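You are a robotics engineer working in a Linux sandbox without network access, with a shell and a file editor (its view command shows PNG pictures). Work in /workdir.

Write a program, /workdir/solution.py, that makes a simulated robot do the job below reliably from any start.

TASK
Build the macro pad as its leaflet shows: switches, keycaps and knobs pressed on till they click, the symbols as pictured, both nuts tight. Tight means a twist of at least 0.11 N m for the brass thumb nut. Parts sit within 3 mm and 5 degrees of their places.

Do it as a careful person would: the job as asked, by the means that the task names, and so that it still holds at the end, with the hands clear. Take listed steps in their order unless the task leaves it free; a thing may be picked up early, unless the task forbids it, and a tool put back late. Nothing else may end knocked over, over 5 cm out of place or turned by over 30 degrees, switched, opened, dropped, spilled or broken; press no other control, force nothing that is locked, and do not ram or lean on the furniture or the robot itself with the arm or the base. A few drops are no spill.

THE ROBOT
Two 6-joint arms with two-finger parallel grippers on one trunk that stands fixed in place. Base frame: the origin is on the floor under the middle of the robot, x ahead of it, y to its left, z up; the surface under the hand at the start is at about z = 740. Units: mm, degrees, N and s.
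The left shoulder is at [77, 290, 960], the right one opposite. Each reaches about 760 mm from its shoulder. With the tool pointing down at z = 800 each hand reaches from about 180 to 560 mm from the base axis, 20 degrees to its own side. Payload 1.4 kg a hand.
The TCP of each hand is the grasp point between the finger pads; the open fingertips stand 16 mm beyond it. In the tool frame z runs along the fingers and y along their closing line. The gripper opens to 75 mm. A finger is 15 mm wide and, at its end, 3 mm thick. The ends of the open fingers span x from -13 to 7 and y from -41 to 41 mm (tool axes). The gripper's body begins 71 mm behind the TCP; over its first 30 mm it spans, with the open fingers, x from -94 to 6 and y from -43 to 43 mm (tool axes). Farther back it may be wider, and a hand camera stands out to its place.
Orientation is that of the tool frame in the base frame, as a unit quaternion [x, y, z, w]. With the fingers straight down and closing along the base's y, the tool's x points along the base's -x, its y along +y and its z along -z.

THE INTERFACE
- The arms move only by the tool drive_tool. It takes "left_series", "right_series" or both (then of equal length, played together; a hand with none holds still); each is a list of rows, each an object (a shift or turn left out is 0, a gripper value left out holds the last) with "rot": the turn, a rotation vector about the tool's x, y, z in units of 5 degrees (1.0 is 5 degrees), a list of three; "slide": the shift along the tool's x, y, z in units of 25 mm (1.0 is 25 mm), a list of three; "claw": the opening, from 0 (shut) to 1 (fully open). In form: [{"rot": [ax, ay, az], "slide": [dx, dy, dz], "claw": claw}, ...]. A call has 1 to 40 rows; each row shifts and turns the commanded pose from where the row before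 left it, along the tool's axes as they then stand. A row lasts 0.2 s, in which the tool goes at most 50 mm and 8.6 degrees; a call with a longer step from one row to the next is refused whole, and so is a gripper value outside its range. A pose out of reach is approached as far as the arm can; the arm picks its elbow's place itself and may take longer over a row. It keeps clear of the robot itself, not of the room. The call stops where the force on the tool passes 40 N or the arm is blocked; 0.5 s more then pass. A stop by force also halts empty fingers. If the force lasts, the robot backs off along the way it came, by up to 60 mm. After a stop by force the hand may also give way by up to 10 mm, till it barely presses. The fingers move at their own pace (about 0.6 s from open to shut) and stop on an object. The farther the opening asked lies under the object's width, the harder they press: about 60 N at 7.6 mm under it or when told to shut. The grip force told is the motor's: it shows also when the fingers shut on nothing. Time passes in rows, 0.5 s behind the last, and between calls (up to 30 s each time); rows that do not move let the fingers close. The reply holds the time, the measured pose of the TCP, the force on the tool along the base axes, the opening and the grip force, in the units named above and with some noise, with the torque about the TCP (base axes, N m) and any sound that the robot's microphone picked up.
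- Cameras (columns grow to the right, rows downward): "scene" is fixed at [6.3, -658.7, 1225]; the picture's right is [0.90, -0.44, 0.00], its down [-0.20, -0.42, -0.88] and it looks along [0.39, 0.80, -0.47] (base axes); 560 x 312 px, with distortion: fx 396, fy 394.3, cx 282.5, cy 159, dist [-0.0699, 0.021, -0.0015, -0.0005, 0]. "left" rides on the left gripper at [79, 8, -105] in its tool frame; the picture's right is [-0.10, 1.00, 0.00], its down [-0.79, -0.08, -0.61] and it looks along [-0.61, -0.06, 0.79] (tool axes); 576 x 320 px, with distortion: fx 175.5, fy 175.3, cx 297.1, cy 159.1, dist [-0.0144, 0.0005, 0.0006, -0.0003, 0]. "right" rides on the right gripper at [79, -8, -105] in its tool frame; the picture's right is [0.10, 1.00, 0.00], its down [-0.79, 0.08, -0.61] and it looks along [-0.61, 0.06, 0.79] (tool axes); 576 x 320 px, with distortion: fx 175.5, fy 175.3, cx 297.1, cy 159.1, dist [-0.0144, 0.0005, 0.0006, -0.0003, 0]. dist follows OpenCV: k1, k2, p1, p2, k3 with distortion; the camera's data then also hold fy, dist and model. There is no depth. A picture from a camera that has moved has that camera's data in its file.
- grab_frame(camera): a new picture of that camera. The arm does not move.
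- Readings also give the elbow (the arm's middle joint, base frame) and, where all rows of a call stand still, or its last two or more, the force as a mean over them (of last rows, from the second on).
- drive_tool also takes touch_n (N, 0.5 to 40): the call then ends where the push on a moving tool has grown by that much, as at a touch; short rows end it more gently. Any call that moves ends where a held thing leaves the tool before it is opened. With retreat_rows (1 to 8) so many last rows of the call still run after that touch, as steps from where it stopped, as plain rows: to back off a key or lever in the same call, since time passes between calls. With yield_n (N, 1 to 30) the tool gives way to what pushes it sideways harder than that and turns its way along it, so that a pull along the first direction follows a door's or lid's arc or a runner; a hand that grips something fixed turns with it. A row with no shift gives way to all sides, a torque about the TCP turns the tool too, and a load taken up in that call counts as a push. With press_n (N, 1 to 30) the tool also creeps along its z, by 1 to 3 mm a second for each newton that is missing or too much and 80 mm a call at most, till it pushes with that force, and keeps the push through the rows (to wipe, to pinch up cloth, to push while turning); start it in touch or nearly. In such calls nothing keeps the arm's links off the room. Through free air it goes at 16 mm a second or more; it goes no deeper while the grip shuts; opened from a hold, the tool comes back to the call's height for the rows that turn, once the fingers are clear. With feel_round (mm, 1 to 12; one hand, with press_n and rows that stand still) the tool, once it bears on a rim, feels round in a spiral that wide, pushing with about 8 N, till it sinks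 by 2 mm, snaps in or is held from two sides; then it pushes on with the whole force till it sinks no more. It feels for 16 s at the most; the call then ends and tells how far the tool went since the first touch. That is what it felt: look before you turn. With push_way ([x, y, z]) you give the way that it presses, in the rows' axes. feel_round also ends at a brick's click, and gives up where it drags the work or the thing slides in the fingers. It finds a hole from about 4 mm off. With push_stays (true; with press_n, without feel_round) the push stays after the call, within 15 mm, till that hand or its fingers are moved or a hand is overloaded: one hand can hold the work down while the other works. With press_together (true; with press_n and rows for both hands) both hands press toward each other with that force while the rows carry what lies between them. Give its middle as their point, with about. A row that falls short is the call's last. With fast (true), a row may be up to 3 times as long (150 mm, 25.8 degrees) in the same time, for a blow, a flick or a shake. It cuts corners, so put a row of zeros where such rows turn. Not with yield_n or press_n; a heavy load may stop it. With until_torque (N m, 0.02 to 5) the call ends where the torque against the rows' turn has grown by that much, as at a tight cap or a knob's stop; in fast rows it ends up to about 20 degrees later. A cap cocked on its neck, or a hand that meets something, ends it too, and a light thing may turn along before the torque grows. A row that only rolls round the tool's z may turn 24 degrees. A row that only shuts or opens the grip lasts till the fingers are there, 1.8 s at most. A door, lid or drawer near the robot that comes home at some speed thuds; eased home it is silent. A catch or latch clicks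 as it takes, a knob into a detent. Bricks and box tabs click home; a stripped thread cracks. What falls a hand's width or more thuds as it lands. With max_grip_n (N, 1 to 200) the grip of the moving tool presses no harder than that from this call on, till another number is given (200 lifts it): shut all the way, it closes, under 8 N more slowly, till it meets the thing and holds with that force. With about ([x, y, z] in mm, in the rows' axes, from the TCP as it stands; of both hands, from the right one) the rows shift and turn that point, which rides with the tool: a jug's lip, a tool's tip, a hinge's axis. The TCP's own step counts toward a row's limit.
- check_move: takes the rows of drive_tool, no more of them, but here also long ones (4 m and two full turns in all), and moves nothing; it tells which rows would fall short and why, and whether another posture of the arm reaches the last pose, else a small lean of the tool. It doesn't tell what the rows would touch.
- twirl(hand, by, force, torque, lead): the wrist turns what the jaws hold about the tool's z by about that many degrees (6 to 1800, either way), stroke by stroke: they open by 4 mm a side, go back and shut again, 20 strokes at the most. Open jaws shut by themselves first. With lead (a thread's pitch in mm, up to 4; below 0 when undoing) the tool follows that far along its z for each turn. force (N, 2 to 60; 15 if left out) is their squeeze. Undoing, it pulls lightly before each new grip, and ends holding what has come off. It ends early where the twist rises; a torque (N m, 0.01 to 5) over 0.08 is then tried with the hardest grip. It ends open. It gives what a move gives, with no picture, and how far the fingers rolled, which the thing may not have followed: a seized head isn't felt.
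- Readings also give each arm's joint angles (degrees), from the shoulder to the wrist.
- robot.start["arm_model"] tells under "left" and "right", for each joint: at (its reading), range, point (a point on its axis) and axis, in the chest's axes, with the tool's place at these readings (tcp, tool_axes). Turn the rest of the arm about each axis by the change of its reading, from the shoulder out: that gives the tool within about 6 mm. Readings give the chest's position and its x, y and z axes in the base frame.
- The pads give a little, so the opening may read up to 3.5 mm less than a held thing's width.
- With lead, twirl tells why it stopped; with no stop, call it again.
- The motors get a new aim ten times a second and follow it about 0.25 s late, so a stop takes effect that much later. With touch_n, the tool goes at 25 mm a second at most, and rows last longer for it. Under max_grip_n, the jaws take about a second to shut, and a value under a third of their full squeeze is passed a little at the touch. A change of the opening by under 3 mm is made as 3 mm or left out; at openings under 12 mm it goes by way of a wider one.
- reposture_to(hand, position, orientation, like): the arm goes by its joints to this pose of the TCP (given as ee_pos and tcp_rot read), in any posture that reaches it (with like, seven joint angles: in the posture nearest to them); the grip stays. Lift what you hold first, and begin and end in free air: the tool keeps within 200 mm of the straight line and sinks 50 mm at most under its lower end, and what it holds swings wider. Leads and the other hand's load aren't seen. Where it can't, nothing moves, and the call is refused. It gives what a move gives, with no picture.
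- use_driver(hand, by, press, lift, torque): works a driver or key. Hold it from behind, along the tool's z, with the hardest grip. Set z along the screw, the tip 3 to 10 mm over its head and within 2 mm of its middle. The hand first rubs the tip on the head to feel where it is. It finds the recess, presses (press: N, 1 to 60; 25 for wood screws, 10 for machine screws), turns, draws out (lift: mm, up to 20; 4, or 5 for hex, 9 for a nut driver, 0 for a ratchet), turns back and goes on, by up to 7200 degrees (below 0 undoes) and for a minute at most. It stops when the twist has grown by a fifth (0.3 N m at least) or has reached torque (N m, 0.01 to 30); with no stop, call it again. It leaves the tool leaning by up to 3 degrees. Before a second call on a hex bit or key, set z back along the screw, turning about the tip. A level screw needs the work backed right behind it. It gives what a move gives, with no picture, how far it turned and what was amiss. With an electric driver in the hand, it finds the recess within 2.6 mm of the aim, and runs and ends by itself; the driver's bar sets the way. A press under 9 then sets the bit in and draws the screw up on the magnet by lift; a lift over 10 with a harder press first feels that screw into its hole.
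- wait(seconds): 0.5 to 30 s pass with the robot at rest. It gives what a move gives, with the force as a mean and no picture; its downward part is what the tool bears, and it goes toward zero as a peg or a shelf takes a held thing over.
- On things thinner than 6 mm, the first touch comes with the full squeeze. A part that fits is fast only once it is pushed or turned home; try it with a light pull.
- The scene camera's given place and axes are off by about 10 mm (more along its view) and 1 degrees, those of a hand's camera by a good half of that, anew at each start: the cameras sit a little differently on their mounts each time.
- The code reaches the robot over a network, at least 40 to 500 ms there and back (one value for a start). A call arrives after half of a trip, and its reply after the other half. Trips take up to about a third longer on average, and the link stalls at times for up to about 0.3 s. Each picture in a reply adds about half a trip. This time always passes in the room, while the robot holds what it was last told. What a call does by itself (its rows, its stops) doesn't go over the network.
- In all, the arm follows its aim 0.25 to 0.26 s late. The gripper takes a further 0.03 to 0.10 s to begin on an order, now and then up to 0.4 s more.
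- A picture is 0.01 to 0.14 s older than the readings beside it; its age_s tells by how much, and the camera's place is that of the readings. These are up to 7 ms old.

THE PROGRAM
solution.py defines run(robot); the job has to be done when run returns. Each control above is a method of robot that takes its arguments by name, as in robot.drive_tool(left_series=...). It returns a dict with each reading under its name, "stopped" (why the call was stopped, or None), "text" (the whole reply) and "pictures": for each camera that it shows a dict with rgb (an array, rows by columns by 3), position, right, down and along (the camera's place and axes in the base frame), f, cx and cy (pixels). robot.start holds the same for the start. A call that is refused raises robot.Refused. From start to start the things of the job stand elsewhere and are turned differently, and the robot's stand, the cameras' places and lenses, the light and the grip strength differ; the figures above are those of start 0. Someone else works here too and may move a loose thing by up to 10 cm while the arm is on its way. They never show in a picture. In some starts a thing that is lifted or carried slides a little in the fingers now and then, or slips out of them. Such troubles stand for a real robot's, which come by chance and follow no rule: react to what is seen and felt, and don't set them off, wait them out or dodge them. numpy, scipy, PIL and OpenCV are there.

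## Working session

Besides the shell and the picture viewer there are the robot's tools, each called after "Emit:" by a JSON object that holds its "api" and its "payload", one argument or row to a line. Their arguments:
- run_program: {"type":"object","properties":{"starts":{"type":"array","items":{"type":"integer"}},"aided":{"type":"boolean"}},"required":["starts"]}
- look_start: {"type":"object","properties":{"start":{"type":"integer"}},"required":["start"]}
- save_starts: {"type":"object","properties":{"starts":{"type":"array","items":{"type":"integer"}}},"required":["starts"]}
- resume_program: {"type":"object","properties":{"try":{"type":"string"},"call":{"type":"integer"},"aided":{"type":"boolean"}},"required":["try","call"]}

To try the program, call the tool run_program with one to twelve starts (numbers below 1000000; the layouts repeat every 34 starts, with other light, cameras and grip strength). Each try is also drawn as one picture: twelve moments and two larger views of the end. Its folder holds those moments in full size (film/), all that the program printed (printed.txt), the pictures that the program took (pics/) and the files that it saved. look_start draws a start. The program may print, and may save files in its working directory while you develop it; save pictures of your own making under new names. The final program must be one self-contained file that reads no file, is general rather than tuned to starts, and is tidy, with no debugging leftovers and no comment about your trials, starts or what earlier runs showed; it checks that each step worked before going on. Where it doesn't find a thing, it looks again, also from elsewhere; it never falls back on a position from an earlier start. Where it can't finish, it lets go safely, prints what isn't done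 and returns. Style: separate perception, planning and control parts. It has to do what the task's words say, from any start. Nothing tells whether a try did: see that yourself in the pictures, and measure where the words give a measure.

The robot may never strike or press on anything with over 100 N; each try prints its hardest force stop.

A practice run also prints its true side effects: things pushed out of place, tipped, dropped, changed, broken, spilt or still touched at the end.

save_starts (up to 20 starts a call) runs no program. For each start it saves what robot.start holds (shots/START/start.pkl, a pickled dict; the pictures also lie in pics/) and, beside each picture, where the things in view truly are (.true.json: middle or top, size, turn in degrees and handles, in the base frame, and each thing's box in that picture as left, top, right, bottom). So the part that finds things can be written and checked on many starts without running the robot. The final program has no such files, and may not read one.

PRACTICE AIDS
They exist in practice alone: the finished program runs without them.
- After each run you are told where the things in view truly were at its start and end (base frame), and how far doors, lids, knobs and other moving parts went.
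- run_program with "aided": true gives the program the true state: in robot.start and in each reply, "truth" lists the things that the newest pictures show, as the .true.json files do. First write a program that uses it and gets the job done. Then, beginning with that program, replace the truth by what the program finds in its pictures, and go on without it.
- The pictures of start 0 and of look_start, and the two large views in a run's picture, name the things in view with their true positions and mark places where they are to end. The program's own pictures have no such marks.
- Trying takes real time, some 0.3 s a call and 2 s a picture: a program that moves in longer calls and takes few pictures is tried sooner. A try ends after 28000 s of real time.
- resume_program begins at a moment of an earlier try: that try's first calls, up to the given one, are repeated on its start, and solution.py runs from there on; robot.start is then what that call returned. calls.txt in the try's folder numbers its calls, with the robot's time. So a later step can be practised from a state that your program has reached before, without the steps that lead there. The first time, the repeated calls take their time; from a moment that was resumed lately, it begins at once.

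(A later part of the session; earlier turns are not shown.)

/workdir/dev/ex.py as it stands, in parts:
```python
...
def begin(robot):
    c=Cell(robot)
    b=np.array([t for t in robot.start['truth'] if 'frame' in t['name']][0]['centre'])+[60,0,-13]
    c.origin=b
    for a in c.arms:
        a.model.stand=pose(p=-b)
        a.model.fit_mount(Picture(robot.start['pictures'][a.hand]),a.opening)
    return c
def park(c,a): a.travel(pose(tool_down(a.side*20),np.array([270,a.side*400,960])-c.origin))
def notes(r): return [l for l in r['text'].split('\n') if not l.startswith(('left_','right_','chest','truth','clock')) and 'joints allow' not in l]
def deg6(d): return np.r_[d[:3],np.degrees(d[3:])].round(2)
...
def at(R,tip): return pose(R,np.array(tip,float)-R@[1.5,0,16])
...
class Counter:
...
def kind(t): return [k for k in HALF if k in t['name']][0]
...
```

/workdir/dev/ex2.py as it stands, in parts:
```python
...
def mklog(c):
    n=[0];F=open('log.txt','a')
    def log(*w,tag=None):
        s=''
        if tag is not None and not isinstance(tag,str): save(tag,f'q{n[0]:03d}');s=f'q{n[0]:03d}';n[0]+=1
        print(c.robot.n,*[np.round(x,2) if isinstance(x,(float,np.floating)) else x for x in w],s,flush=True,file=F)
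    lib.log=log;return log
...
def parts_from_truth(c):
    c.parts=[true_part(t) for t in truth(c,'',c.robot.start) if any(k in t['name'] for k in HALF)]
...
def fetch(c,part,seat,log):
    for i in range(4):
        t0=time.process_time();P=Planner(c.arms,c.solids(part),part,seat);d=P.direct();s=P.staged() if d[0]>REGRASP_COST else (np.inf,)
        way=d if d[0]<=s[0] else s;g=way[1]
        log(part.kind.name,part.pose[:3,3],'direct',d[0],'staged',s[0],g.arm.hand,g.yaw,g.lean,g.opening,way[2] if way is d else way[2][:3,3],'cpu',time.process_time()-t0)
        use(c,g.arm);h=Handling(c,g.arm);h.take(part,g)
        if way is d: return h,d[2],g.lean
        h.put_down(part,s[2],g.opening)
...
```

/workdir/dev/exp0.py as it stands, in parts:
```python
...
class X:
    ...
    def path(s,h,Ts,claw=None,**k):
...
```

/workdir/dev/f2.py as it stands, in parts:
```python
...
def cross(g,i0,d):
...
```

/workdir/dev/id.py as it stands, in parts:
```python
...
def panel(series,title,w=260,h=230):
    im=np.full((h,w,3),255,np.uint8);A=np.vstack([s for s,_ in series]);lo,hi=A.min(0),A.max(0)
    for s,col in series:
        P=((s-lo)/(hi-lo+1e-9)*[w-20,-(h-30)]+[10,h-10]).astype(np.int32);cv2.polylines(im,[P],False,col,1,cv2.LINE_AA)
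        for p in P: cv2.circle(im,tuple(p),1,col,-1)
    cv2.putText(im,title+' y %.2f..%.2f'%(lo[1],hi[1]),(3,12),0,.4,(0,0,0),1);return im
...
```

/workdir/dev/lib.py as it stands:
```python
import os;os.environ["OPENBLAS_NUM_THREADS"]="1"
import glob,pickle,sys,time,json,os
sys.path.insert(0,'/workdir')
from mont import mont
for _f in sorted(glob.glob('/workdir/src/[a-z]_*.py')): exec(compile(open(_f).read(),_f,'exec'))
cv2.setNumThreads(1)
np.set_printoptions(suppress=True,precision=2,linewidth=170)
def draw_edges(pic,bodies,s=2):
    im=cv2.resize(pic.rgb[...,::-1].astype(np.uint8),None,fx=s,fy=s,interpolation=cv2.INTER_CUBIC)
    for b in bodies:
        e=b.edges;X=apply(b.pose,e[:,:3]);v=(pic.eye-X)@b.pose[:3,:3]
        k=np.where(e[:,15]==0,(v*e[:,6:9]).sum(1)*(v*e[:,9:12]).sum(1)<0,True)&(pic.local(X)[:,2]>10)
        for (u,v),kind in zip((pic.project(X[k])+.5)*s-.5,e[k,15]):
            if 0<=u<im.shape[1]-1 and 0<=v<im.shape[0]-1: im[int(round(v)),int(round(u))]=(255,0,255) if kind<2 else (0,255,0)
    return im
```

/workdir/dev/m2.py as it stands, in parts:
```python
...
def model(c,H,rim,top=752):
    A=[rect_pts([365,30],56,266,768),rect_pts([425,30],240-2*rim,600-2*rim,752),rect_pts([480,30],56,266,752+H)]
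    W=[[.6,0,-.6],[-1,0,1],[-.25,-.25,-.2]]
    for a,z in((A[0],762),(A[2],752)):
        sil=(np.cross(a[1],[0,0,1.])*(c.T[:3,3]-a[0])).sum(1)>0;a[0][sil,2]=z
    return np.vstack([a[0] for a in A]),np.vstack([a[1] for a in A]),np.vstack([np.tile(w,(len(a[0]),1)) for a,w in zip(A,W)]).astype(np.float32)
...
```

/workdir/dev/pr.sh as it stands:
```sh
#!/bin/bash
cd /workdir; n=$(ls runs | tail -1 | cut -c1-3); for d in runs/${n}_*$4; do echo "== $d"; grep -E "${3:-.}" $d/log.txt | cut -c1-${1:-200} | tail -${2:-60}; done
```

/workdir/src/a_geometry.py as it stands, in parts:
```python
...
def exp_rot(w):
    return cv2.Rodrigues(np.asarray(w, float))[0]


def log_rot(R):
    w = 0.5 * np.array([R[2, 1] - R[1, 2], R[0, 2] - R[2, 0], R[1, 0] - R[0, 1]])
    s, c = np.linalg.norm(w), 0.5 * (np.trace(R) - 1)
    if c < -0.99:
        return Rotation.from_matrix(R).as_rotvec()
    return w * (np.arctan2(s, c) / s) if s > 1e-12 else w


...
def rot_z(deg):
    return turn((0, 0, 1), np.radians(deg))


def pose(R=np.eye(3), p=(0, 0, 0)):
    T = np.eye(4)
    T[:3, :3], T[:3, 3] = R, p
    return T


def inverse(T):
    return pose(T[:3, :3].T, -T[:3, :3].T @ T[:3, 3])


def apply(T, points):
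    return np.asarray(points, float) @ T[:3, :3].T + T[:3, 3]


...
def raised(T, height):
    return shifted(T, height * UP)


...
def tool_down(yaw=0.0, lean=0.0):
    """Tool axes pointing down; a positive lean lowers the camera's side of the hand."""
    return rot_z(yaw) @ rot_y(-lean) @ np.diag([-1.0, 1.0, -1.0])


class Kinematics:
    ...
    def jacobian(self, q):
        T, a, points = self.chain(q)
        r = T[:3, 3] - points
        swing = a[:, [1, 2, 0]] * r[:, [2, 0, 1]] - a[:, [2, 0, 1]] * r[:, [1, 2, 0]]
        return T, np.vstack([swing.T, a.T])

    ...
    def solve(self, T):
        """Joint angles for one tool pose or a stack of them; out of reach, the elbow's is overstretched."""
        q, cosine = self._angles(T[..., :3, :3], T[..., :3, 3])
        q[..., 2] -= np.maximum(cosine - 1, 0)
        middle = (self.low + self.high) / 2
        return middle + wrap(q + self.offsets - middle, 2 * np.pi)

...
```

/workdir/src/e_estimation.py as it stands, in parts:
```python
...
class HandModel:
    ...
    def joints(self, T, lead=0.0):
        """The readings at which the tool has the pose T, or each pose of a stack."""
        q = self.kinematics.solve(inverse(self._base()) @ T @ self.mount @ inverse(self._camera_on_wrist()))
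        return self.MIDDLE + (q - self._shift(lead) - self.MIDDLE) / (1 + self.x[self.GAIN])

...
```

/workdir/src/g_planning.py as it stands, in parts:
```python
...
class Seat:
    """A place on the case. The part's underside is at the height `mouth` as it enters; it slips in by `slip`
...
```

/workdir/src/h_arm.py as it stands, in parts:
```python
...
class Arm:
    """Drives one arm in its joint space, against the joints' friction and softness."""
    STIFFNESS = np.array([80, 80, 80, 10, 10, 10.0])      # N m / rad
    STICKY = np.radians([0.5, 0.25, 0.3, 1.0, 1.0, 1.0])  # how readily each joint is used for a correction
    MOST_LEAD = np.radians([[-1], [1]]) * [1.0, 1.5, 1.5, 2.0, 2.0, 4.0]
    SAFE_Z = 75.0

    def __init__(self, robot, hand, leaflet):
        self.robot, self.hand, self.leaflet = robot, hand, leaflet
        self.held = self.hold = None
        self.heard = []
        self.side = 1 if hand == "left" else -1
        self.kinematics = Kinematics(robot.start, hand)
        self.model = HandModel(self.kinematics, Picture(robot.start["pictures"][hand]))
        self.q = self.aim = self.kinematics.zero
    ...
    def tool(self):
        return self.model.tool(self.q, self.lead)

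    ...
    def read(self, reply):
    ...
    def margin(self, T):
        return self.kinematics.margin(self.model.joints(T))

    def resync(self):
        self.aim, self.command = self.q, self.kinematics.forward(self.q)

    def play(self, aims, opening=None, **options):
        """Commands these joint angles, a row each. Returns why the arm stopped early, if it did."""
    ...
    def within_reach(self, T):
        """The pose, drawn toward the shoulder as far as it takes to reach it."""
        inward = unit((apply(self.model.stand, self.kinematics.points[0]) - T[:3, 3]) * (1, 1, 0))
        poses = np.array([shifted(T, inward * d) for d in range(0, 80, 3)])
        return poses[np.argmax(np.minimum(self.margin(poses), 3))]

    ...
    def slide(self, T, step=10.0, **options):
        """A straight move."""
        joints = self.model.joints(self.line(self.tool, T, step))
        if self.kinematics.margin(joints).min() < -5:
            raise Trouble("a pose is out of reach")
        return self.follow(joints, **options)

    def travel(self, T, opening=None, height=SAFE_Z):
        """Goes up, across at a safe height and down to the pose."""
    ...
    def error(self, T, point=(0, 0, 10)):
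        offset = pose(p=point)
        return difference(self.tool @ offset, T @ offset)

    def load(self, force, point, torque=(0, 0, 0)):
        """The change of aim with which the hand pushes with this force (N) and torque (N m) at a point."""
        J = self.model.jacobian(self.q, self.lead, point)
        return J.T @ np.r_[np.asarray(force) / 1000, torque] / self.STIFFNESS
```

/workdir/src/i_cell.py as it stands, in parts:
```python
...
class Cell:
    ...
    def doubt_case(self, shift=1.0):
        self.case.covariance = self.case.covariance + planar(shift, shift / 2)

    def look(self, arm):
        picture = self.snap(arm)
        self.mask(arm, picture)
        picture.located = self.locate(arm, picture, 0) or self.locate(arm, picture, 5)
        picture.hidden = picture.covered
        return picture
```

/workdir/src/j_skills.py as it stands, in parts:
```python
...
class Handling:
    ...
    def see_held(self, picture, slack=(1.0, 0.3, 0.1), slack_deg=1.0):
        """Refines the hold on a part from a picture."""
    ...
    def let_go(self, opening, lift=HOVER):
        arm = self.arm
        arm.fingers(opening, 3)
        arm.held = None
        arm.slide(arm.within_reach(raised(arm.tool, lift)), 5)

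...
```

View /workdir/v/a.png

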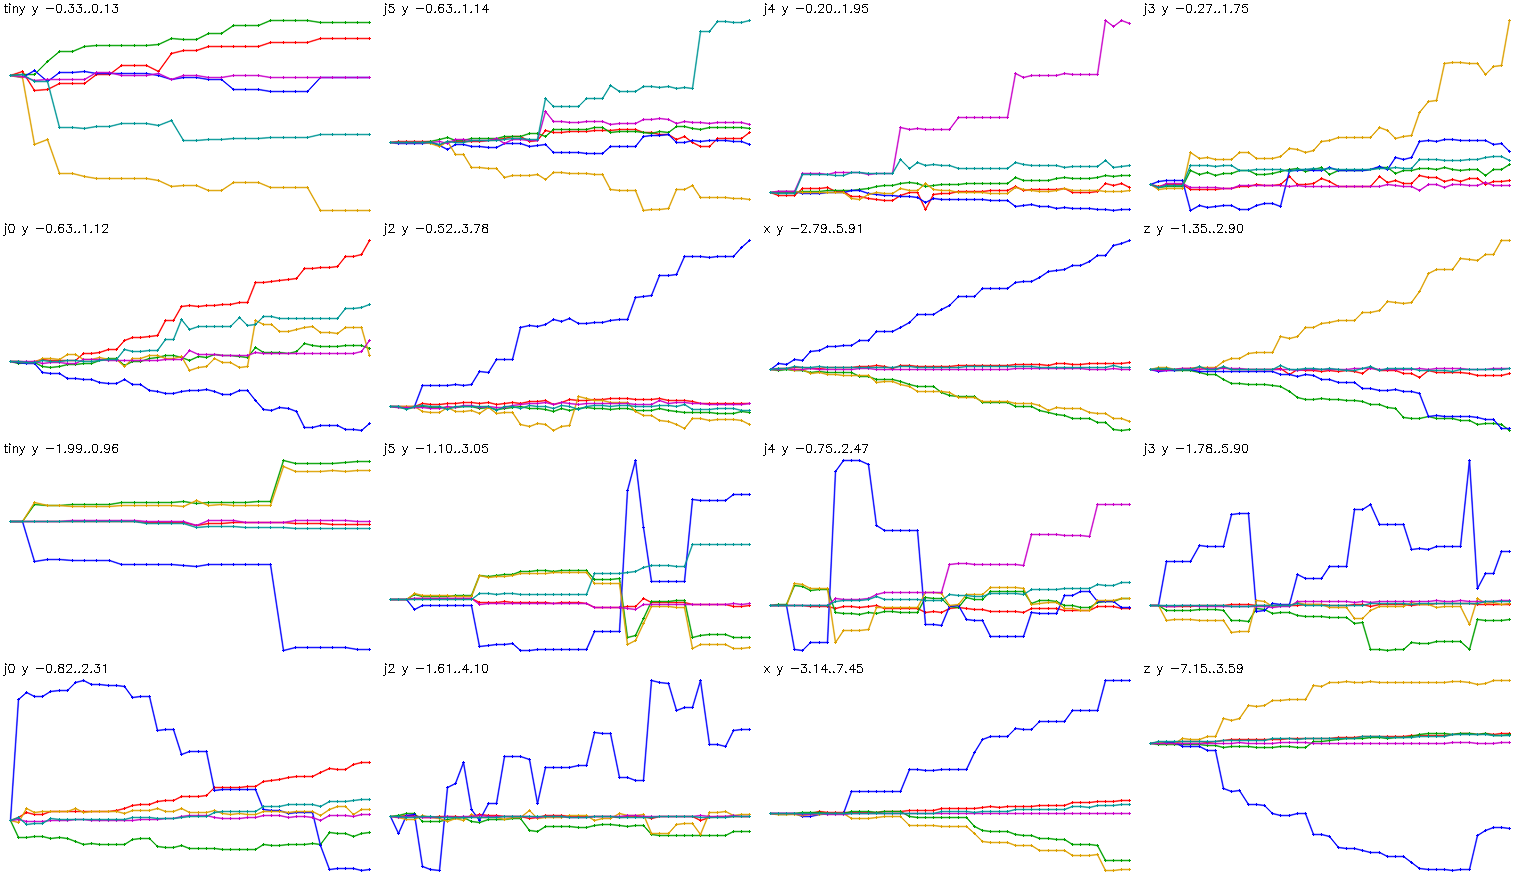

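```bash
cd /workdir; cat > solution.py <<'E'
import sys; sys.path.insert(0,'/workdir/dev')
from ex2 import *
@guarded
def run(robot):
    robot=Counter(robot);c=begin(robot);log=mklog(c);a=c.arms[0];park(c,c.arms[1])
    a.travel(at(tool_down(-90,0),(0,130,75)));D=[]
    base=a.aim.copy();away=base+np.radians([2,-3.5,3,-3,3,3])
    def ramp(n): return [away+(base-away)*(i+1)/n for i in range(n)]
    for tag,rows,opt in (('plain',ramp(3),{}),('still',ramp(3)+[base]*3,{}),('slow',ramp(14),{}),('touch',ramp(3),dict(touch_n=35)),('yield',ramp(6),dict(yield_n=30)),('fast',ramp(3),dict(fast=True)),('torque',ramp(3),dict(until_torque=5))):
        Q=[]
        for i in range(14):
            a.play([away]);s=a.play(rows,**opt);Q.append(a.q-base)
        Q=np.array(Q);J=a.kinematics.jacobian(base)[1];X=Q@J.T*[1,1,1,57.3,57.3,57.3]
        log(tag,s,'mean',np.degrees(Q.mean(0)),'sd',np.degrees(Q.std(0)),'cart sd',X.std(0),'lag1',np.mean([np.corrcoef(Q[1:,j],Q[:-1,j])[0,1] for j in range(6)]),notes(a.reply));D.append(Q)
    pickle.dump((D,base,a.kinematics,a.model),open('id.pkl','wb'))
E
```

```text
(no output)
```

Emit:
{"api": "run_program", "payload": {
  "starts": [22],
  "aided": true
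}}

```text
start 22: the program ran to its end; ended at 254 s after 198 calls; force stops 0; side effects: none; picture: runs/024_start22/film.png
truly, at the start (base frame, mm): wooden top frame middle [365.0, 30.0, 765.0], turned -90.0 degrees; key switch middle [588.0, 254.0, 748.0], turned -147.0 degrees; key switch middle [306.0, 208.0, 760.0], turned 151.0 degrees; key switch middle [437.0, 236.0, 764.0], turned 134.0 degrees; key switch middle [397.0, 230.0, 760.0], turned -113.0 degrees; key switch middle [446.0, 378.0, 748.0], turned -138.0 degrees; brass thumb nut middle [267.0, 238.0, 747.0], turned 161.0 degrees; brass thumb nut middle [341.0, 316.0, 759.0], turned -147.0 degrees; white keycap middle [612.0, -206.0, 746.0], turned -179.0 degrees; green keycap middle [592.0, 38.0, 746.0], turned 49.0 degrees; red keycap middle [267.0, -276.0, 746.0], turned 30.0 degrees; blue keycap middle [660.0, -238.0, 746.0], turned -36.0 degrees; yellow keycap middle [305.0, -324.0, 746.0], turned 60.0 degrees; encoder knob middle [293.0, 66.0, 748.0], turned 105.0 degrees; encoder knob middle [294.0, -224.0, 748.0], turned 104.0 degrees; macro pad board middle [425.0, 30.0, 751.0], turned -90.0 degrees
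truly, at the end (base frame, mm): wooden top frame middle [365.0, 30.0, 765.0], turned -90.0 degrees; key switch middle [588.0, 254.0, 748.0], turned -147.0 degrees; key switch middle [306.0, 208.0, 760.0], turned 151.0 degrees; key switch middle [437.0, 236.0, 764.0], turned 134.0 degrees; key switch middle [397.0, 230.0, 760.0], turned -113.0 degrees; key switch middle [446.0, 378.0, 748.0], turned -138.0 degrees; brass thumb nut middle [267.0, 238.0, 747.0], turned 161.0 degrees; brass thumb nut middle [341.0, 316.0, 759.0], turned -147.0 degrees; white keycap middle [612.0, -206.0, 746.0], turned -179.0 degrees; green keycap middle [592.0, 38.0, 746.0], turned 49.0 degrees; red keycap middle [267.0, -276.0, 746.0], turned 30.0 degrees; blue keycap middle [660.0, -238.0, 746.0], turned -36.0 degrees; yellow keycap middle [305.0, -324.0, 746.0], turned 60.0 degrees; encoder knob middle [293.0, 66.0, 748.0], turned 105.0 degrees; encoder knob middle [294.0, -224.0, 748.0], turned 104.0 degrees; macro pad board middle [425.0, 30.0, 751.0], turned -90.0 degrees
```

```bash
cd /workdir; dev/pr.sh 300
```

```text
== runs/024_start22
30 plain None mean [ 0.27 -0.84  0.71 -0.45  0.55  0.49] sd [0.07 0.15 0.17 0.17 0.1  0.13] cart sd [0.44 0.5  0.46 0.11 0.17 0.09] lag1 -0.13 [] 
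58 still None mean [ 0.13 -1.03  0.93 -0.66  0.54  0.4 ] sd [0.1  0.14 0.23 0.21 0.12 0.12] cart sd [0.48 0.63 0.7  0.12 0.14 0.1 ] lag1 0.07 [] 
86 slow None mean [ 0.04 -0.67 -0.51  0.4   0.62  0.21] sd [0.11 0.29 0.79 0.56 0.1  0.14] cart sd [1.91 0.48 1.55 0.05 0.19 0.09] lag1 0.44 [] 
114 touch None mean [-0.18 -0.5  -1.51  0.96  0.7   0.16] sd [0.11 0.22 0.28 0.26 0.14 0.11] cart sd [0.57 0.73 0.71 0.15 0.19 0.1 ] lag1 0.14 [] 
142 yield None mean [ 0.07 -0.93 -0.7   0.56  0.67  0.38] sd [0.15 0.19 0.29 0.19 0.11 0.19] cart sd [1.14 0.9  0.56 0.09 0.15 0.09] lag1 0.48 [] 
170 fast None mean [ 0.19 -1.17 -0.39  0.4   0.58  0.59] sd [0.09 0.14 0.17 0.16 0.11 0.1 ] cart sd [0.59 0.51 0.65 0.13 0.15 0.05] lag1 -0.13 [] 
198 torque None mean [ 0.13 -1.33 -0.2   0.2   0.69  0.53] sd [0.09 0.18 0.24 0.16 0.12 0.06] cart sd [0.82 0.44 0.81 0.12 0.18 0.07] lag1 0.19 [] 
```

```bash
cd /workdir/dev; cat > id4.py <<'E'
from id import *
cols=[(0,0,255),(0,160,0),(255,0,0),(0,160,220),(200,0,200),(150,150,0)]
D,base,K,M=pickle.load(open('../runs/024_start22/id.pkl','rb'))
Q=np.vstack(D);J=K.jacobian(base)[1];X=Q@J.T*[1,1,1,57.3,57.3,57.3];t=np.arange(len(Q))
cv2.imwrite('../v/a.png',np.vstack([panel([(np.c_[t,X[:,j]],cols[j]) for j in range(3)],'xyz',1000,280),panel([(np.c_[t,X[:,j]],cols[j-3]) for j in range(3,6)],'rot',1000,220)]))
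E
python3 id4.py
```

```text
(no output)
```

View /workdir/v/a.png

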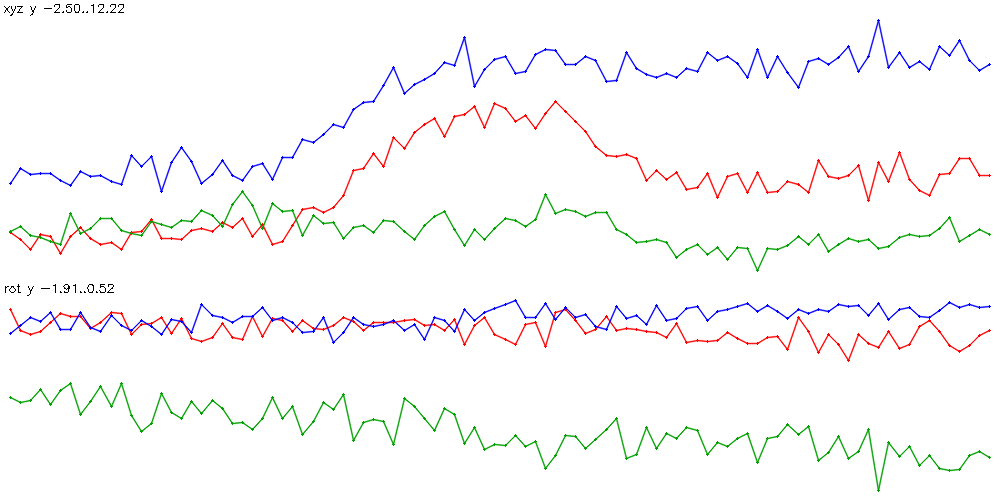

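```bash
cd /workdir; cat > solution.py <<'E'
import sys; sys.path.insert(0,'/workdir/dev')
from ex2 import *
@guarded
def run(robot):
    robot=Counter(robot);c=begin(robot);log=mklog(c);a=c.arms[0]
    def P(r): return pose(Rotation.from_quat(r['left_tcp_rot']).as_matrix(),r['left_ee_pos'])
    for key,ax in (('slide',1),('rot',2)):
      for v in (.004,.0064,.0136,.0243):
        row=lambda x:{key:[x*(i==ax) for i in range(3)]}
        A=P(robot.drive_tool(left_series=[row(.5)]))
        n=4 if v<.01 else 2
        for i in range(n): r=robot.drive_tool(left_series=[row(v)]*40)
        B=P(robot.drive_tool(left_series=[row(-.5),row(.5)]));D=inverse(A)@B
        got=D[ax,3]/25 if key=='slide' else np.degrees(log_rot(D[:3,:3]))[ax]/5
        log(key,'%.4f -> %.5f'%(v,got/40/n),D[:3,3],np.degrees(log_rot(D[:3,:3])))
        robot.drive_tool(left_series=[row(-(got+.5)/2)]*2)
    for sl,rot in (([1,0,0],[0,0,1.5]),):
        A=P(robot.drive_tool(left_series=[{}]));T=np.eye(4)
        B=P(robot.drive_tool(left_series=[dict(slide=sl,rot=rot),dict(slide=[-1,0,0],rot=[0,0,-1.5])]*10))
        for i in range(10): T=T@pose(rot_z(7.5),(25,0,0))@pose(rot_z(-7.5),(-25,0,0))
        log((inverse(A)@B)[:3,3],T[:3,3])
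E
```

```text
(no output)
```

Emit:
{"api": "run_program", "payload": {
  "starts": [22],
  "aided": true
}}

```text
start 22: the program ran to its end; ended at 234 s after 50 calls; force stops 0; side effects: none; picture: runs/025_start22/film.png
truly, at the start (base frame, mm): wooden top frame middle [365.0, 30.0, 765.0], turned -90.0 degrees; key switch middle [588.0, 254.0, 748.0], turned -147.0 degrees; key switch middle [306.0, 208.0, 760.0], turned 151.0 degrees; key switch middle [437.0, 236.0, 764.0], turned 134.0 degrees; key switch middle [397.0, 230.0, 760.0], turned -113.0 degrees; key switch middle [446.0, 378.0, 748.0], turned -138.0 degrees; brass thumb nut middle [267.0, 238.0, 747.0], turned 161.0 degrees; brass thumb nut middle [341.0, 316.0, 759.0], turned -147.0 degrees; white keycap middle [612.0, -206.0, 746.0], turned -179.0 degrees; green keycap middle [592.0, 38.0, 746.0], turned 49.0 degrees; red keycap middle [267.0, -276.0, 746.0], turned 30.0 degrees; blue keycap middle [660.0, -238.0, 746.0], turned -36.0 degrees; yellow keycap middle [305.0, -324.0, 746.0], turned 60.0 degrees; encoder knob middle [293.0, 66.0, 748.0], turned 105.0 degrees; encoder knob middle [294.0, -224.0, 748.0], turned 104.0 degrees; macro pad board middle [425.0, 30.0, 751.0], turned -90.0 degrees
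truly, at the end (base frame, mm): wooden top frame middle [365.0, 30.0, 765.0], turned -90.0 degrees; key switch middle [588.0, 254.0, 748.0], turned -147.0 degrees; key switch middle [306.0, 208.0, 760.0], turned 151.0 degrees; key switch middle [437.0, 236.0, 764.0], turned 134.0 degrees; key switch middle [397.0, 230.0, 760.0], turned -113.0 degrees; key switch middle [446.0, 378.0, 748.0], turned -138.0 degrees; brass thumb nut middle [267.0, 238.0, 747.0], turned 161.0 degrees; brass thumb nut middle [341.0, 316.0, 759.0], turned -147.0 degrees; white keycap middle [612.0, -206.0, 746.0], turned -179.0 degrees; green keycap middle [592.0, 38.0, 746.0], turned 49.0 degrees; red keycap middle [267.0, -276.0, 746.0], turned 30.0 degrees; blue keycap middle [660.0, -238.0, 746.0], turned -36.0 degrees; yellow keycap middle [305.0, -324.0, 746.0], turned 60.0 degrees; encoder knob middle [293.0, 66.0, 748.0], turned 105.0 degrees; encoder knob middle [294.0, -224.0, 748.0], turned 104.0 degrees; macro pad board middle [425.0, 30.0, 751.0], turned -90.0 degrees
```

```bash
cd /workdir; dev/pr.sh 300
```

```text
== runs/025_start22
6 slide 0.0040 -> 0.00402 [ 0.24 16.1  -0.79] [ 0.11 -0.11  0.12] 
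13 slide 0.0064 -> 0.00827 [ 0.57 33.09 -0.73] [-0.11  0.12  0.11] 
18 slide 0.0136 -> 0.01181 [ 0.85 23.61  1.12] [-0.23  0.46  0.11] 
23 slide 0.0243 -> 0.02425 [ 0.8  48.5  -0.48] [-0.11  0.12  0.11] 
30 rot 0.0040 -> 0.00416 [-0.11 -0.41 -1.3 ] [-0.   -0.09  3.33] 
37 rot 0.0064 -> 0.00559 [ 0.54  1.08 -0.32] [-0.   -0.08  4.48] 
42 rot 0.0136 -> 0.01262 [ 0.29  1.89 -0.03] [0.   0.04 5.05] 
47 rot 0.0243 -> 0.02356 [ 1.49  1.72 -0.13] [0.01 0.07 9.42] 
50 [  5.46 -31.72  -0.06] [  2.14 -32.63   0.  ] 
```

```bash
cd /workdir; python3 - <<'E'
p='/workdir/src/h_arm.py';s=open(p).read()
s=s.replace('''    def load(self, force''','''    def peck(self, T, trim, lift, depth):
        """Lifts the hand and lowers it through the pose T. Every joint makes its last move the same way each
        time, so the hand lands where it did before, but for the change of `trim`."""
        above, through, below = self.model.joints(np.array([raised(T, h) for h in (lift, 1.5, -depth)]))
        way = np.where(np.abs(below - above) > 0.002, np.sign(below - above), (1, 1, 1, 1, -1, 1))
        ahead, back = (np.where(way * side > 0, self.band[1], self.band[0]) for side in (1, -1))
        extra = np.linalg.solve(self.model.jacobian(self.q, 0, T[:3, 3]), trim)
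        out = above - way * np.maximum(self.KICK - np.abs(through - above), 0) + back + extra
        down = [through + (below - through) * share + ahead + extra for share in np.linspace(0, 1, 4)]
        return self.play([self.q + back + extra, out, out, down[0], *down])

    def load(self, force''')
s=s.replace('''    SAFE_Z = 75.0
''','''    KICK = np.radians([0.2, 0.3, 0.4, 0.4, 0.4, 0.4])
    SAFE_Z = 75.0
''')
open(p,'w').write(s)
E
cat > solution.py <<'E'
import sys; sys.path.insert(0,'/workdir/dev')
from ex2 import *
@guarded
def run(robot):
    robot=Counter(robot);c=begin(robot);log=mklog(c);parts_from_truth(c)
    seat=Seat(c.case,SWITCH,SOCKETS_Y[1],0,4,-5);kind=SWITCH
    part=min((p for p in c.parts if p.kind is SWITCH and not p.seat),key=lambda p:np.linalg.norm(p.pose[:2,3]-(0,150)))
    h,yaw,lean=fetch(c,part,seat,log);arm=h.arm
    def point(): return apply(arm.hold, (0, 0, -kind.height / 2))
    def goal(height, aside=(0, 0)):
        R = c.case.pose[:3, :3] @ tool_down(yaw, lean)
        R = exp_rot(np.cross(R @ arm.hold[:3, 2], UP)) @ R
        return pose(R, seat.at(seat.mouth + height)[:3, 3] + (*aside, 0) - R @ arm.hold[:3, 3])
    def offset(): return -arm.error(goal(0), point())
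    arm.travel(arm.within_reach(goal(16)));h.see_held(h.look());arm.slide(goal(7), 4);h.look();log('margin',arm.margin(goal(0)),np.degrees(arm.band))
    trim=np.zeros(6)
    for i in range(22):
        arm.peck(goal(0),trim,6,4.5);e0=offset();c.doubt_case(.3);p=h.look();e=offset()
        log('peck',deg6(e0)[:3],deg6(e),arm.force[2],'IN' if e[2]<-2.6 else '',deg6(trim)[:3],c.case.pose[:2,3])
        step=arm.error(goal(0));step[2]=0
        if e[2]>-2.6: trim+=step*max(.35,1/(1+i*.7))
    for i in range(6):
        arm.slide(goal(7),3);h.look();arm.slide(goal(3,np.random.default_rng(i).normal(0,1,2)),2);e0=offset()
        r=robot.drive_tool(**{arm.hand+'_series':[{}]*5},press_n=3,feel_round=3,push_way=(arm.tool[:3,:3].T@-UP).tolist());arm.read(r);arm.resync();c.doubt_case(2);h.look()
        log('feel',deg6(e0)[:3],deg6(offset()),arm.force[2],c.case.pose[:2,3],notes(r))
        if arm.heard: break
    h.let_go(25,60)
    def P(r): return pose(Rotation.from_quat(r[arm.hand+'_tcp_rot']).as_matrix(),r[arm.hand+'_ee_pos'])
    arm.travel(pose(tool_down(-45*arm.side),(-60,arm.side*150,130)))
    for key,ax,v,n in (('slide',1,.0056,4),('rot',2,.0064,6)):
        row=lambda x:{key:[x*(i==ax) for i in range(3)]};S=arm.hand+'_series'
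        A=P(robot.drive_tool(**{S:[row(.5)]}))
        for i in range(n): r=robot.drive_tool(**{S:[row(v)]*40})
        B=P(robot.drive_tool(**{S:[row(-.5),row(.5)]}));D=inverse(A)@B
        log(key,v*n*40*(25 if key=='slide' else 5),D[:3,3],np.degrees(log_rot(D[:3,:3])))
E
```

```text
(no output)
```

Emit:
{"api": "run_program", "payload": {
  "starts": [22,4],
  "aided": true
}}

```text
start 22: the program ran to its end; ended at 321 s after 123 calls; force stops 0; side effects: none; picture: runs/026_start22/film.png
truly, at the start (base frame, mm): wooden top frame middle [365.0, 30.0, 765.0], turned -90.0 degrees; key switch middle [588.0, 254.0, 748.0], turned -147.0 degrees; key switch middle [306.0, 208.0, 760.0], turned 151.0 degrees; key switch middle [437.0, 236.0, 764.0], turned 134.0 degrees; key switch middle [397.0, 230.0, 760.0], turned -113.0 degrees; key switch middle [446.0, 378.0, 748.0], turned -138.0 degrees; brass thumb nut middle [267.0, 238.0, 747.0], turned 161.0 degrees; brass thumb nut middle [341.0, 316.0, 759.0], turned -147.0 degrees; white keycap middle [612.0, -206.0, 746.0], turned -179.0 degrees; green keycap middle [592.0, 38.0, 746.0], turned 49.0 degrees; red keycap middle [267.0, -276.0, 746.0], turned 30.0 degrees; blue keycap middle [660.0, -238.0, 746.0], turned -36.0 degrees; yellow keycap middle [305.0, -324.0, 746.0], turned 60.0 degrees; encoder knob middle [293.0, 66.0, 748.0], turned 105.0 degrees; encoder knob middle [294.0, -224.0, 748.0], turned 104.0 degrees; macro pad board middle [425.0, 30.0, 751.0], turned -90.0 degrees
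truly, at the end (base frame, mm): wooden top frame middle [366.0, 30.0, 765.0], turned -90.0 degrees; key switch middle [307.0, 208.0, 760.0], turned 151.0 degrees; key switch middle [484.0, 92.0, 775.0], turned -1.0 degrees; key switch middle [398.0, 230.0, 760.0], turned -113.0 degrees; brass thumb nut middle [267.0, 238.0, 747.0], turned 161.0 degrees; brass thumb nut middle [342.0, 316.0, 759.0], turned -147.0 degrees; white keycap middle [612.0, -206.0, 746.0], turned -179.0 degrees; green keycap middle [592.0, 38.0, 746.0], turned 49.0 degrees; red keycap middle [267.0, -276.0, 746.0], turned 30.0 degrees; blue keycap middle [660.0, -238.0, 746.0], turned -36.0 degrees; yellow keycap middle [305.0, -324.0, 746.0], turned 60.0 degrees; encoder knob middle [293.0, 66.0, 748.0], turned 105.0 degrees; encoder knob middle [294.0, -224.0, 748.0], turned 104.0 degrees; macro pad board middle [425.0, 30.0, 751.0], turned -90.0 degrees; macro pad case middle [483.0, 29.0, 770.0], turned -91.0 degrees; macro pad leaflet middle [753.0, 49.0, 873.0], turned -83.0 degrees

start 4: the program ran to its end; ended at 319 s after 124 calls; force stops 0; side effects: none; picture: runs/026_start4/film.png
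truly, at the start (base frame, mm): wooden top frame middle [415.0, -20.0, 765.0], turned -90.0 degrees; key switch middle [332.0, 190.0, 748.0], turned -179.0 degrees; key switch middle [587.0, -96.0, 760.0], turned 103.0 degrees; key switch middle [315.0, 237.0, 748.0], turned -43.0 degrees; key switch middle [533.0, 158.0, 760.0], turned -12.0 degrees; key switch middle [386.0, 298.0, 748.0], turned -44.0 degrees; brass thumb nut middle [343.0, 6.0, 747.0], turned -116.0 degrees; brass thumb nut middle [443.0, 194.0, 759.0], turned 77.0 degrees; white keycap middle [331.0, -144.0, 746.0], turned -58.0 degrees; green keycap middle [458.0, -219.0, 758.0], turned -111.0 degrees; red keycap middle [401.0, -273.0, 758.0], turned 6.0 degrees; blue keycap middle [682.0, -280.0, 746.0], turned 172.0 degrees; yellow keycap middle [398.0, -311.0, 758.0], turned -40.0 degrees; encoder knob middle [367.0, -228.0, 760.0], turned 178.0 degrees; encoder knob middle [565.0, -358.0, 748.0], turned -62.0 degrees; macro pad board middle [475.0, -20.0, 751.0], turned -90.0 degrees
truly, at the end (base frame, mm): wooden top frame middle [416.0, -20.0, 765.0], turned -90.0 degrees; key switch middle [332.0, 190.0, 748.0], turned -179.0 degrees; key switch middle [587.0, -96.0, 760.0], turned 103.0 degrees; key switch middle [315.0, 237.0, 748.0], turned -43.0 degrees; key switch middle [529.0, 43.0, 777.0], turned -90.0 degrees; key switch middle [386.0, 298.0, 748.0], turned -44.0 degrees; brass thumb nut middle [343.0, 6.0, 747.0], turned -116.0 degrees; brass thumb nut middle [443.0, 194.0, 759.0], turned 77.0 degrees; white keycap middle [331.0, -144.0, 746.0], turned -58.0 degrees; green keycap middle [458.0, -219.0, 758.0], turned -111.0 degrees; red keycap middle [401.0, -273.0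, 758.0], turned 6.0 degrees; blue keycap middle [682.0, -280.0, 746.0], turned 172.0 degrees; yellow keycap middle [398.0, -311.0, 758.0], turned -40.0 degrees; encoder knob middle [367.0, -228.0, 760.0], turned 178.0 degrees; encoder knob middle [565.0, -358.0, 748.0], turned -62.0 degrees; macro pad board middle [475.0, -20.0, 751.0], turned -90.0 degrees
```

```bash
cd /workdir; dev/pr.sh 330
```

```text
== runs/026_start22
0 switch [ 12.  206.   11.5] direct 1.0 staged inf left 44.0 0.0 24.6 -90.0 cpu 1.16 
9 hover 759.4 [ 12.7  206.39  11.5 ] 
26 closed 14.6 [ 0.7   0.   12.52] wanted [ 1.5  0.  13. ] 
28 lifted 14.6 618.76 [-0.58  0.49 12.56] 
32 margin 23.96 [[-0.27 -0.97 -0.9  -0.26 -0.38 -0.33]
 [ 0.27  0.95  0.35  0.49  0.38  0.33]] 
34 peck [-0.62 -1.97 -3.13] [ 0.35 -1.05 -3.48 -0.19  0.05 -0.05] 7.2 IN [0. 0. 0.] [55.59  0.  ] 
36 peck [ 0.52 -0.9  -3.42] [ 0.48 -1.19 -3.54 -0.27  0.03  0.04] 2.7 IN [0. 0. 0.] [55.51  0.22] 
38 peck [ 0.51 -0.78 -3.61] [ 0.44 -1.12 -3.63 -0.39  0.03  0.04] 2.2 IN [0. 0. 0.] [55.52  0.31] 
40 peck [ 0.69 -1.37 -2.13] [ 0.88 -1.1  -2.14 -0.17 -0.27  0.03] 2.1  [0. 0. 0.] [55.52  0.3 ] 
42 peck [ 0.18 -1.13 -3.75] [ 0.44 -1.22 -3.64 -0.23  0.01 -0.05] 1.8 IN [-0.29  0.37  0.  ] [55.49  0.34] 
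44 peck [-0.55 -0.67 -0.77] [-0.81  0.01 -0.8   0.15  0.17  0.02] 3.7  [-0.29  0.37  0.  ] [55.51  0.26] 
46 peck [ 0.3  -0.73 -3.61] [ 0.51 -1.16 -3.64 -0.42 -0.11 -0.16] 4.5 IN [-0.02  0.38  0.  ] [55.5   0.34] 
48 peck [ 0.52 -1.43 -3.56] [ 0.62 -1.2  -3.61 -0.09 -0.17 -0.11] 4.1 IN [-0.02  0.38  0.  ] [55.53  0.33] 
50 peck [ 0.19  0.22 -1.16] [-0.17  0.03 -1.05  0.13  0.02 -0.13] 4.9  [-0.02  0.38  0.  ] [55.52  0.38] 
52 peck [ 1.35 -0.07 -1.46] [ 1.24 -0.57 -1.59 -0.39 -0.    0.03] 2.3  [0.04 0.38 0.  ] [55.55  0.35] 
54 peck [ 0.87  0.52 -0.97] [ 0.83  0.72 -1.04  0.04  0.01  0.05] 4.9  [-0.4   0.55  0.  ] [55.56  0.33] 
56 peck [ 2.73  2.37 -1.25] [ 2.24  0.78 -0.94  0.11 -0.43  0.05] 5.8  [-0.69  0.3   0.  ] [55.55  0.44] 
58 peck [-1.07  0.03 -0.83] [-0.72  1.21 -1.01  0.24  0.01 -0.19] 5.2  [-1.44  0.04  0.  ] [55.57  0.26] 
60 peck [-2.06  0.44 -1.09] [-2.09  0.83 -1.05  0.13  0.32  0.11] 4.1  [-1.19 -0.37  0.  ] [55.55  0.24] 
62 peck [ 0.64 -1.06 -3.49] [ 0.74 -1.22 -3.7  -0.15  0.02 -0.04] 4.2 IN [-0.48 -0.65  0.  ] [55.56  0.31] 
64 peck [ 0.28 -1.06 -3.78] [ 0.36 -1.3  -3.78 -0.23  0.11  0.18] 3.1 IN [-0.48 -0.65  0.  ] [55.57  0.36] 
66 peck [ 0.72 -1.39 -3.91] [ 0.44 -1.62 -3.84 -0.33  0.18  0.06] 3.3 IN [-0.48 -0.65  0.  ] [55.56  0.39] 
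68 peck [ 0.11 -2.11 -3.5 ] [ 0.28 -1.69 -3.72 -0.31  0.12  0.15] 3.9 IN [-0.48 -0.65  0.  ] [55.55  0.34] 
70 peck [ 0.21 -1.67 -3.86] [ 0.29 -1.68 -3.78 -0.18  0.2   0.05] 2.3 IN [-0.48 -0.65  0.  ] [55.54  0.36] 
72 peck [ 0.02 -1.27 -3.86] [ 0.36 -1.31 -3.78 -0.11  0.2  -0.18] 1.9 IN [-0.48 -0.65  0.  ] [55.51  0.33] 
74 peck [ 0.55 -1.59 -3.63] [ 0.36 -1.37 -3.74 -0.16  0.06  0.  ] 2.0 IN [-0.48 -0.65  0.  ] [55.49  0.33] 
76 peck [ 0.43 -1.44 -3.84] [ 0.44 -1.47 -3.79 -0.13  0.06 -0.14] 3.3 IN [-0.48 -0.65  0.  ] [55.49  0.35] 
81 feel [ 0.83 -1.7   2.04] [ 0.82 -1.61 -3.74 -0.   -0.85 -0.8 ] 5.7 [55.82  0.41] ['the left tool went since the first touch: [0.0, -0.2, 0.1]'] 
86 feel [ 1.27 -1.52 -3.43] [ 0.67 -1.56 -3.82 -0.27 -0.04  1.32] 5.8 [56.    0.09] ['the left tool went since the first touch: [0.3, -0.1, 0.0]'] 
91 feel [ 1.15 -1.22 -3.74] [ 0.87 -1.72 -3.55 -0.06 -1.47  0.19] 5.3 [56.56  0.08] ['the left tool went since the first touch: [0.3, -0.2, 0.3]'] 
96 feel [ 1.14 -1.47 -3.66] [ 0.77 -1.58 -3.74 -0.18 -0.46  0.62] 5.0 [56.88 -0.31] ['the left tool went since the first touch: [0.2, -0.1, 0.0]'] 
101 feel [ 0.88 -1.93 -3.8 ] [ 0.88 -1.68 -3.7  -0.06 -0.88  0.03] 5.0 [57.06 -0.35] ['the left tool went since the first touch: [0.1, -0.1, 0.1]'] 
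106 feel [ 0.36 -2.86 -3.09] [ 0.84 -1.69 -3.71 -0.17 -0.72 -0.32] 6.7 [57.66 -0.71] ['the left tool went since the first touch: [0.4, -0.3, 0.1]'] 
115 slide 22.4 [ 0.76 16.09 -2.09] [-0.3  -0.37  0.1 ] 
123 rot 7.68 [-1.17  1.84  0.87] [0.15 0.12 6.87] 
== runs/026_start4
0 switch [ 58. 178.   8.] direct 3.27 staged inf left -12.0 20.0 24.6 -90.0 cpu 1.12 
9 hover 543.13 [ 58.65 178.01   7.99] 
27 closed 14.3 [ 3.89  0.   12.35] wanted [ 4.  0. 13.] 
29 lifted 14.3 537.75 [ 2.75  0.23 12.73] 
33 margin 23.29 [[-0.27 -1.04 -0.9  -0.27 -0.38 -0.33]
 [ 0.27  0.94  0.33  0.58  0.38  0.33]] 
35 peck [-0.33  0.33 -0.35] [-0.13  0.53 -0.8  -0.1   0.3   0.61] 5.0  [0. 0. 0.] [55.89 -0.61] 
37 peck [ 1.37 -0.29 -0.81] [ 1.4  -0.31 -0.97 -0.03 -0.38 -0.26] 4.4  [ 0.05 -0.55  0.  ] [55.71 -0.4 ] 
39 peck [ 0.81 -1.09 -0.68] [ 1.06 -0.65 -0.99  0.   -0.37 -0.41] 2.7  [-0.72 -0.38  0.  ] [55.6  -0.33] 
41 peck [-0.28 -1.33 -1.65] [-0.32 -1.35 -1.51  0.17 -0.24 -0.4 ] 3.6  [-1.13 -0.11  0.  ] [55.56 -0.32] 
43 peck [-1.19 -1.17 -1.53] [-1.08 -1.03 -1.45  0.2   0.21 -0.14] 3.3  [-1.    0.38  0.  ] [55.54 -0.3 ] 
45 peck [-1.46  0.1  -1.49] [-1.63  0.07 -1.37  0.18  0.28  0.03] 5.8  [-0.63  0.75  0.  ] [55.56 -0.29] 
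47 peck [-0.57 -1.26 -1.25] [-0.55 -1.2  -1.42 -0.18  0.09 -0.29] 4.8  [-0.08  0.74  0.  ] [55.58 -0.3 ] 
49 peck [ 0.34 -0.32 -1.56] [ 0.44 -0.22 -1.4  -0.07 -0.15 -0.26] 1.7  [0.11 1.15 0.  ] [55.53 -0.31] 
51 peck [ 0.55 -0.14 -1.37] [ 0.44 -0.09 -1.38 -0.2  -0.12 -0.07] 5.4  [-0.03  1.22  0.  ] [55.55 -0.28] 
53 peck [ 0.4  -0.15 -1.68] [ 0.51 -0.18 -1.44 -0.06 -0.09  0.07] 3.5  [-0.18  1.24  0.  ] [55.54 -0.33] 
55 peck [-0.86  0.71 -1.47] [-0.96  0.77 -1.36  0.22  0.21  0.04] 3.0  [-0.35  1.29  0.  ] [55.56 -0.4 ] 
57 peck [-0.7   1.17 -1.18] [-0.78  1.44 -1.3   0.44  0.11  0.3 ] 4.9  [-0.03  1.04  0.  ] [55.49 -0.42] 
59 peck [ 1.39 -0.32 -1.26] [ 1.26 -0.58 -1.44 -0.04 -0.21 -0.08] 3.9  [0.23 0.57 0.  ] [55.54 -0.38] 
61 peck [-0.38 -1.27 -1.49] [ 0.02 -0.75 -1.41 -0.14 -0.07  0.06] 2.7  [-0.19  0.77  0.  ] [55.54 -0.4 ] 
63 peck [ 0.13 -1.22 -1.44] [ 0.06 -1.2  -1.49 -0.05 -0.18  0.05] 3.0  [-0.2   1.02  0.  ] [55.52 -0.35] 
65 peck [-0.56 -0.92 -1.34] [-0.57 -0.93 -1.33 -0.04  0.   -0.18] 3.4  [-0.21  1.43  0.  ] [55.5  -0.36] 
67 peck [-0.37 -0.88 -1.37] [-0.35 -0.83 -1.36 -0.16 -0.12 -0.05] 5.9  [-0.    1.76  0.  ] [55.53 -0.36] 
69 peck [ 0.7   0.2  -1.11] [ 0.3  -0.02 -1.41  0.05 -0.13  0.15] 0.8  [0.13 2.03 0.  ] [55.51 -0.34] 
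71 peck [-2.15  0.45 -1.76] [-1.68  0.64 -1.43  0.08  0.22 -0.09] 2.7  [0.03 2.04 0.  ] [55.56 -0.36] 
73 peck [ 0.88 -0.76 -1.54] [ 0.86 -0.72 -1.51 -0.07  0.03  0.01] 5.8  [0.61 1.83 0.  ] [55.53 -0.36] 
75 peck [-0.12  0.03 -1.37] [-0.28 -0.04 -1.47  0.09  0.25 -0.03] 4.2  [0.3  2.07 0.  ] [55.53 -0.34] 
77 peck [ 1.37 -1.6  -1.6 ] [ 1.39 -1.76 -1.51 -0.21 -0.07 -0.04] 3.4  [0.38 2.09 0.  ] [55.53 -0.3 ] 
82 feel [-1.14 -1.    0.91] [ 5.76 -4.09 -1.34 -3.   -5.3   0.19] 5.1 [55.49 -0.34] ['the left tool went since the first touch: [-1.1, 0.5, -0.6]'] 
87 feel [ 4.57 -4.17 -0.63] [ 3.77 -2.77 -1.82  0.57  0.86  0.73] 6.4 [55.68 -0.31] ['the left tool went since the first touch: [-0.3, 0.2, -0.5]'] 
92 feel [ 3.39 -2.39 -2.09] [ 3.7  -2.44 -2.03 -0.57 -2.13 -0.91] 6.0 [55.9 -0.4] ['the left tool went since the first touch: [-0.1, -0.1, -0.2]'] 
97 feel [ 3.08 -2.79 -1.66] [ 1.36 -1.43 -1.53  1.67  4.54  1.48] 6.4 [55.8  -0.14] ["left hand out of reach, approached as far as the arm can: row 5 (row 5: the arm can't take that pose from this posture; short by 0.0 mm and 0.0 degrees)", 'the left tool went since the first touch: [-0.8, 0.1, 0.6]'] 
102 feel [ 1.01 -1.61 -2.03] [ 2.36 -1.4  -1.25 -0.76 -1.22 -0.42] 5.3 [55.58 -0.55] ['the left tool went since the first touch: [0.3, -0.1, 0.3]'] 
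107 feel [ 2.63 -0.69 -1.25] [ 2.71 -1.52 -1.19 -0.82 -1.72 -0.46] 4.7 [55.51 -0.43] ['the left tool went since the first touch: [0.0, -0.3, 0.3]'] 
116 slide 22.4 [ 0.41 15.85 -5.69] [-0.24 -0.52  0.14] 
124 rot 7.68 [0.04 2.87 1.65] [-0.14  0.42  6.92] 
```

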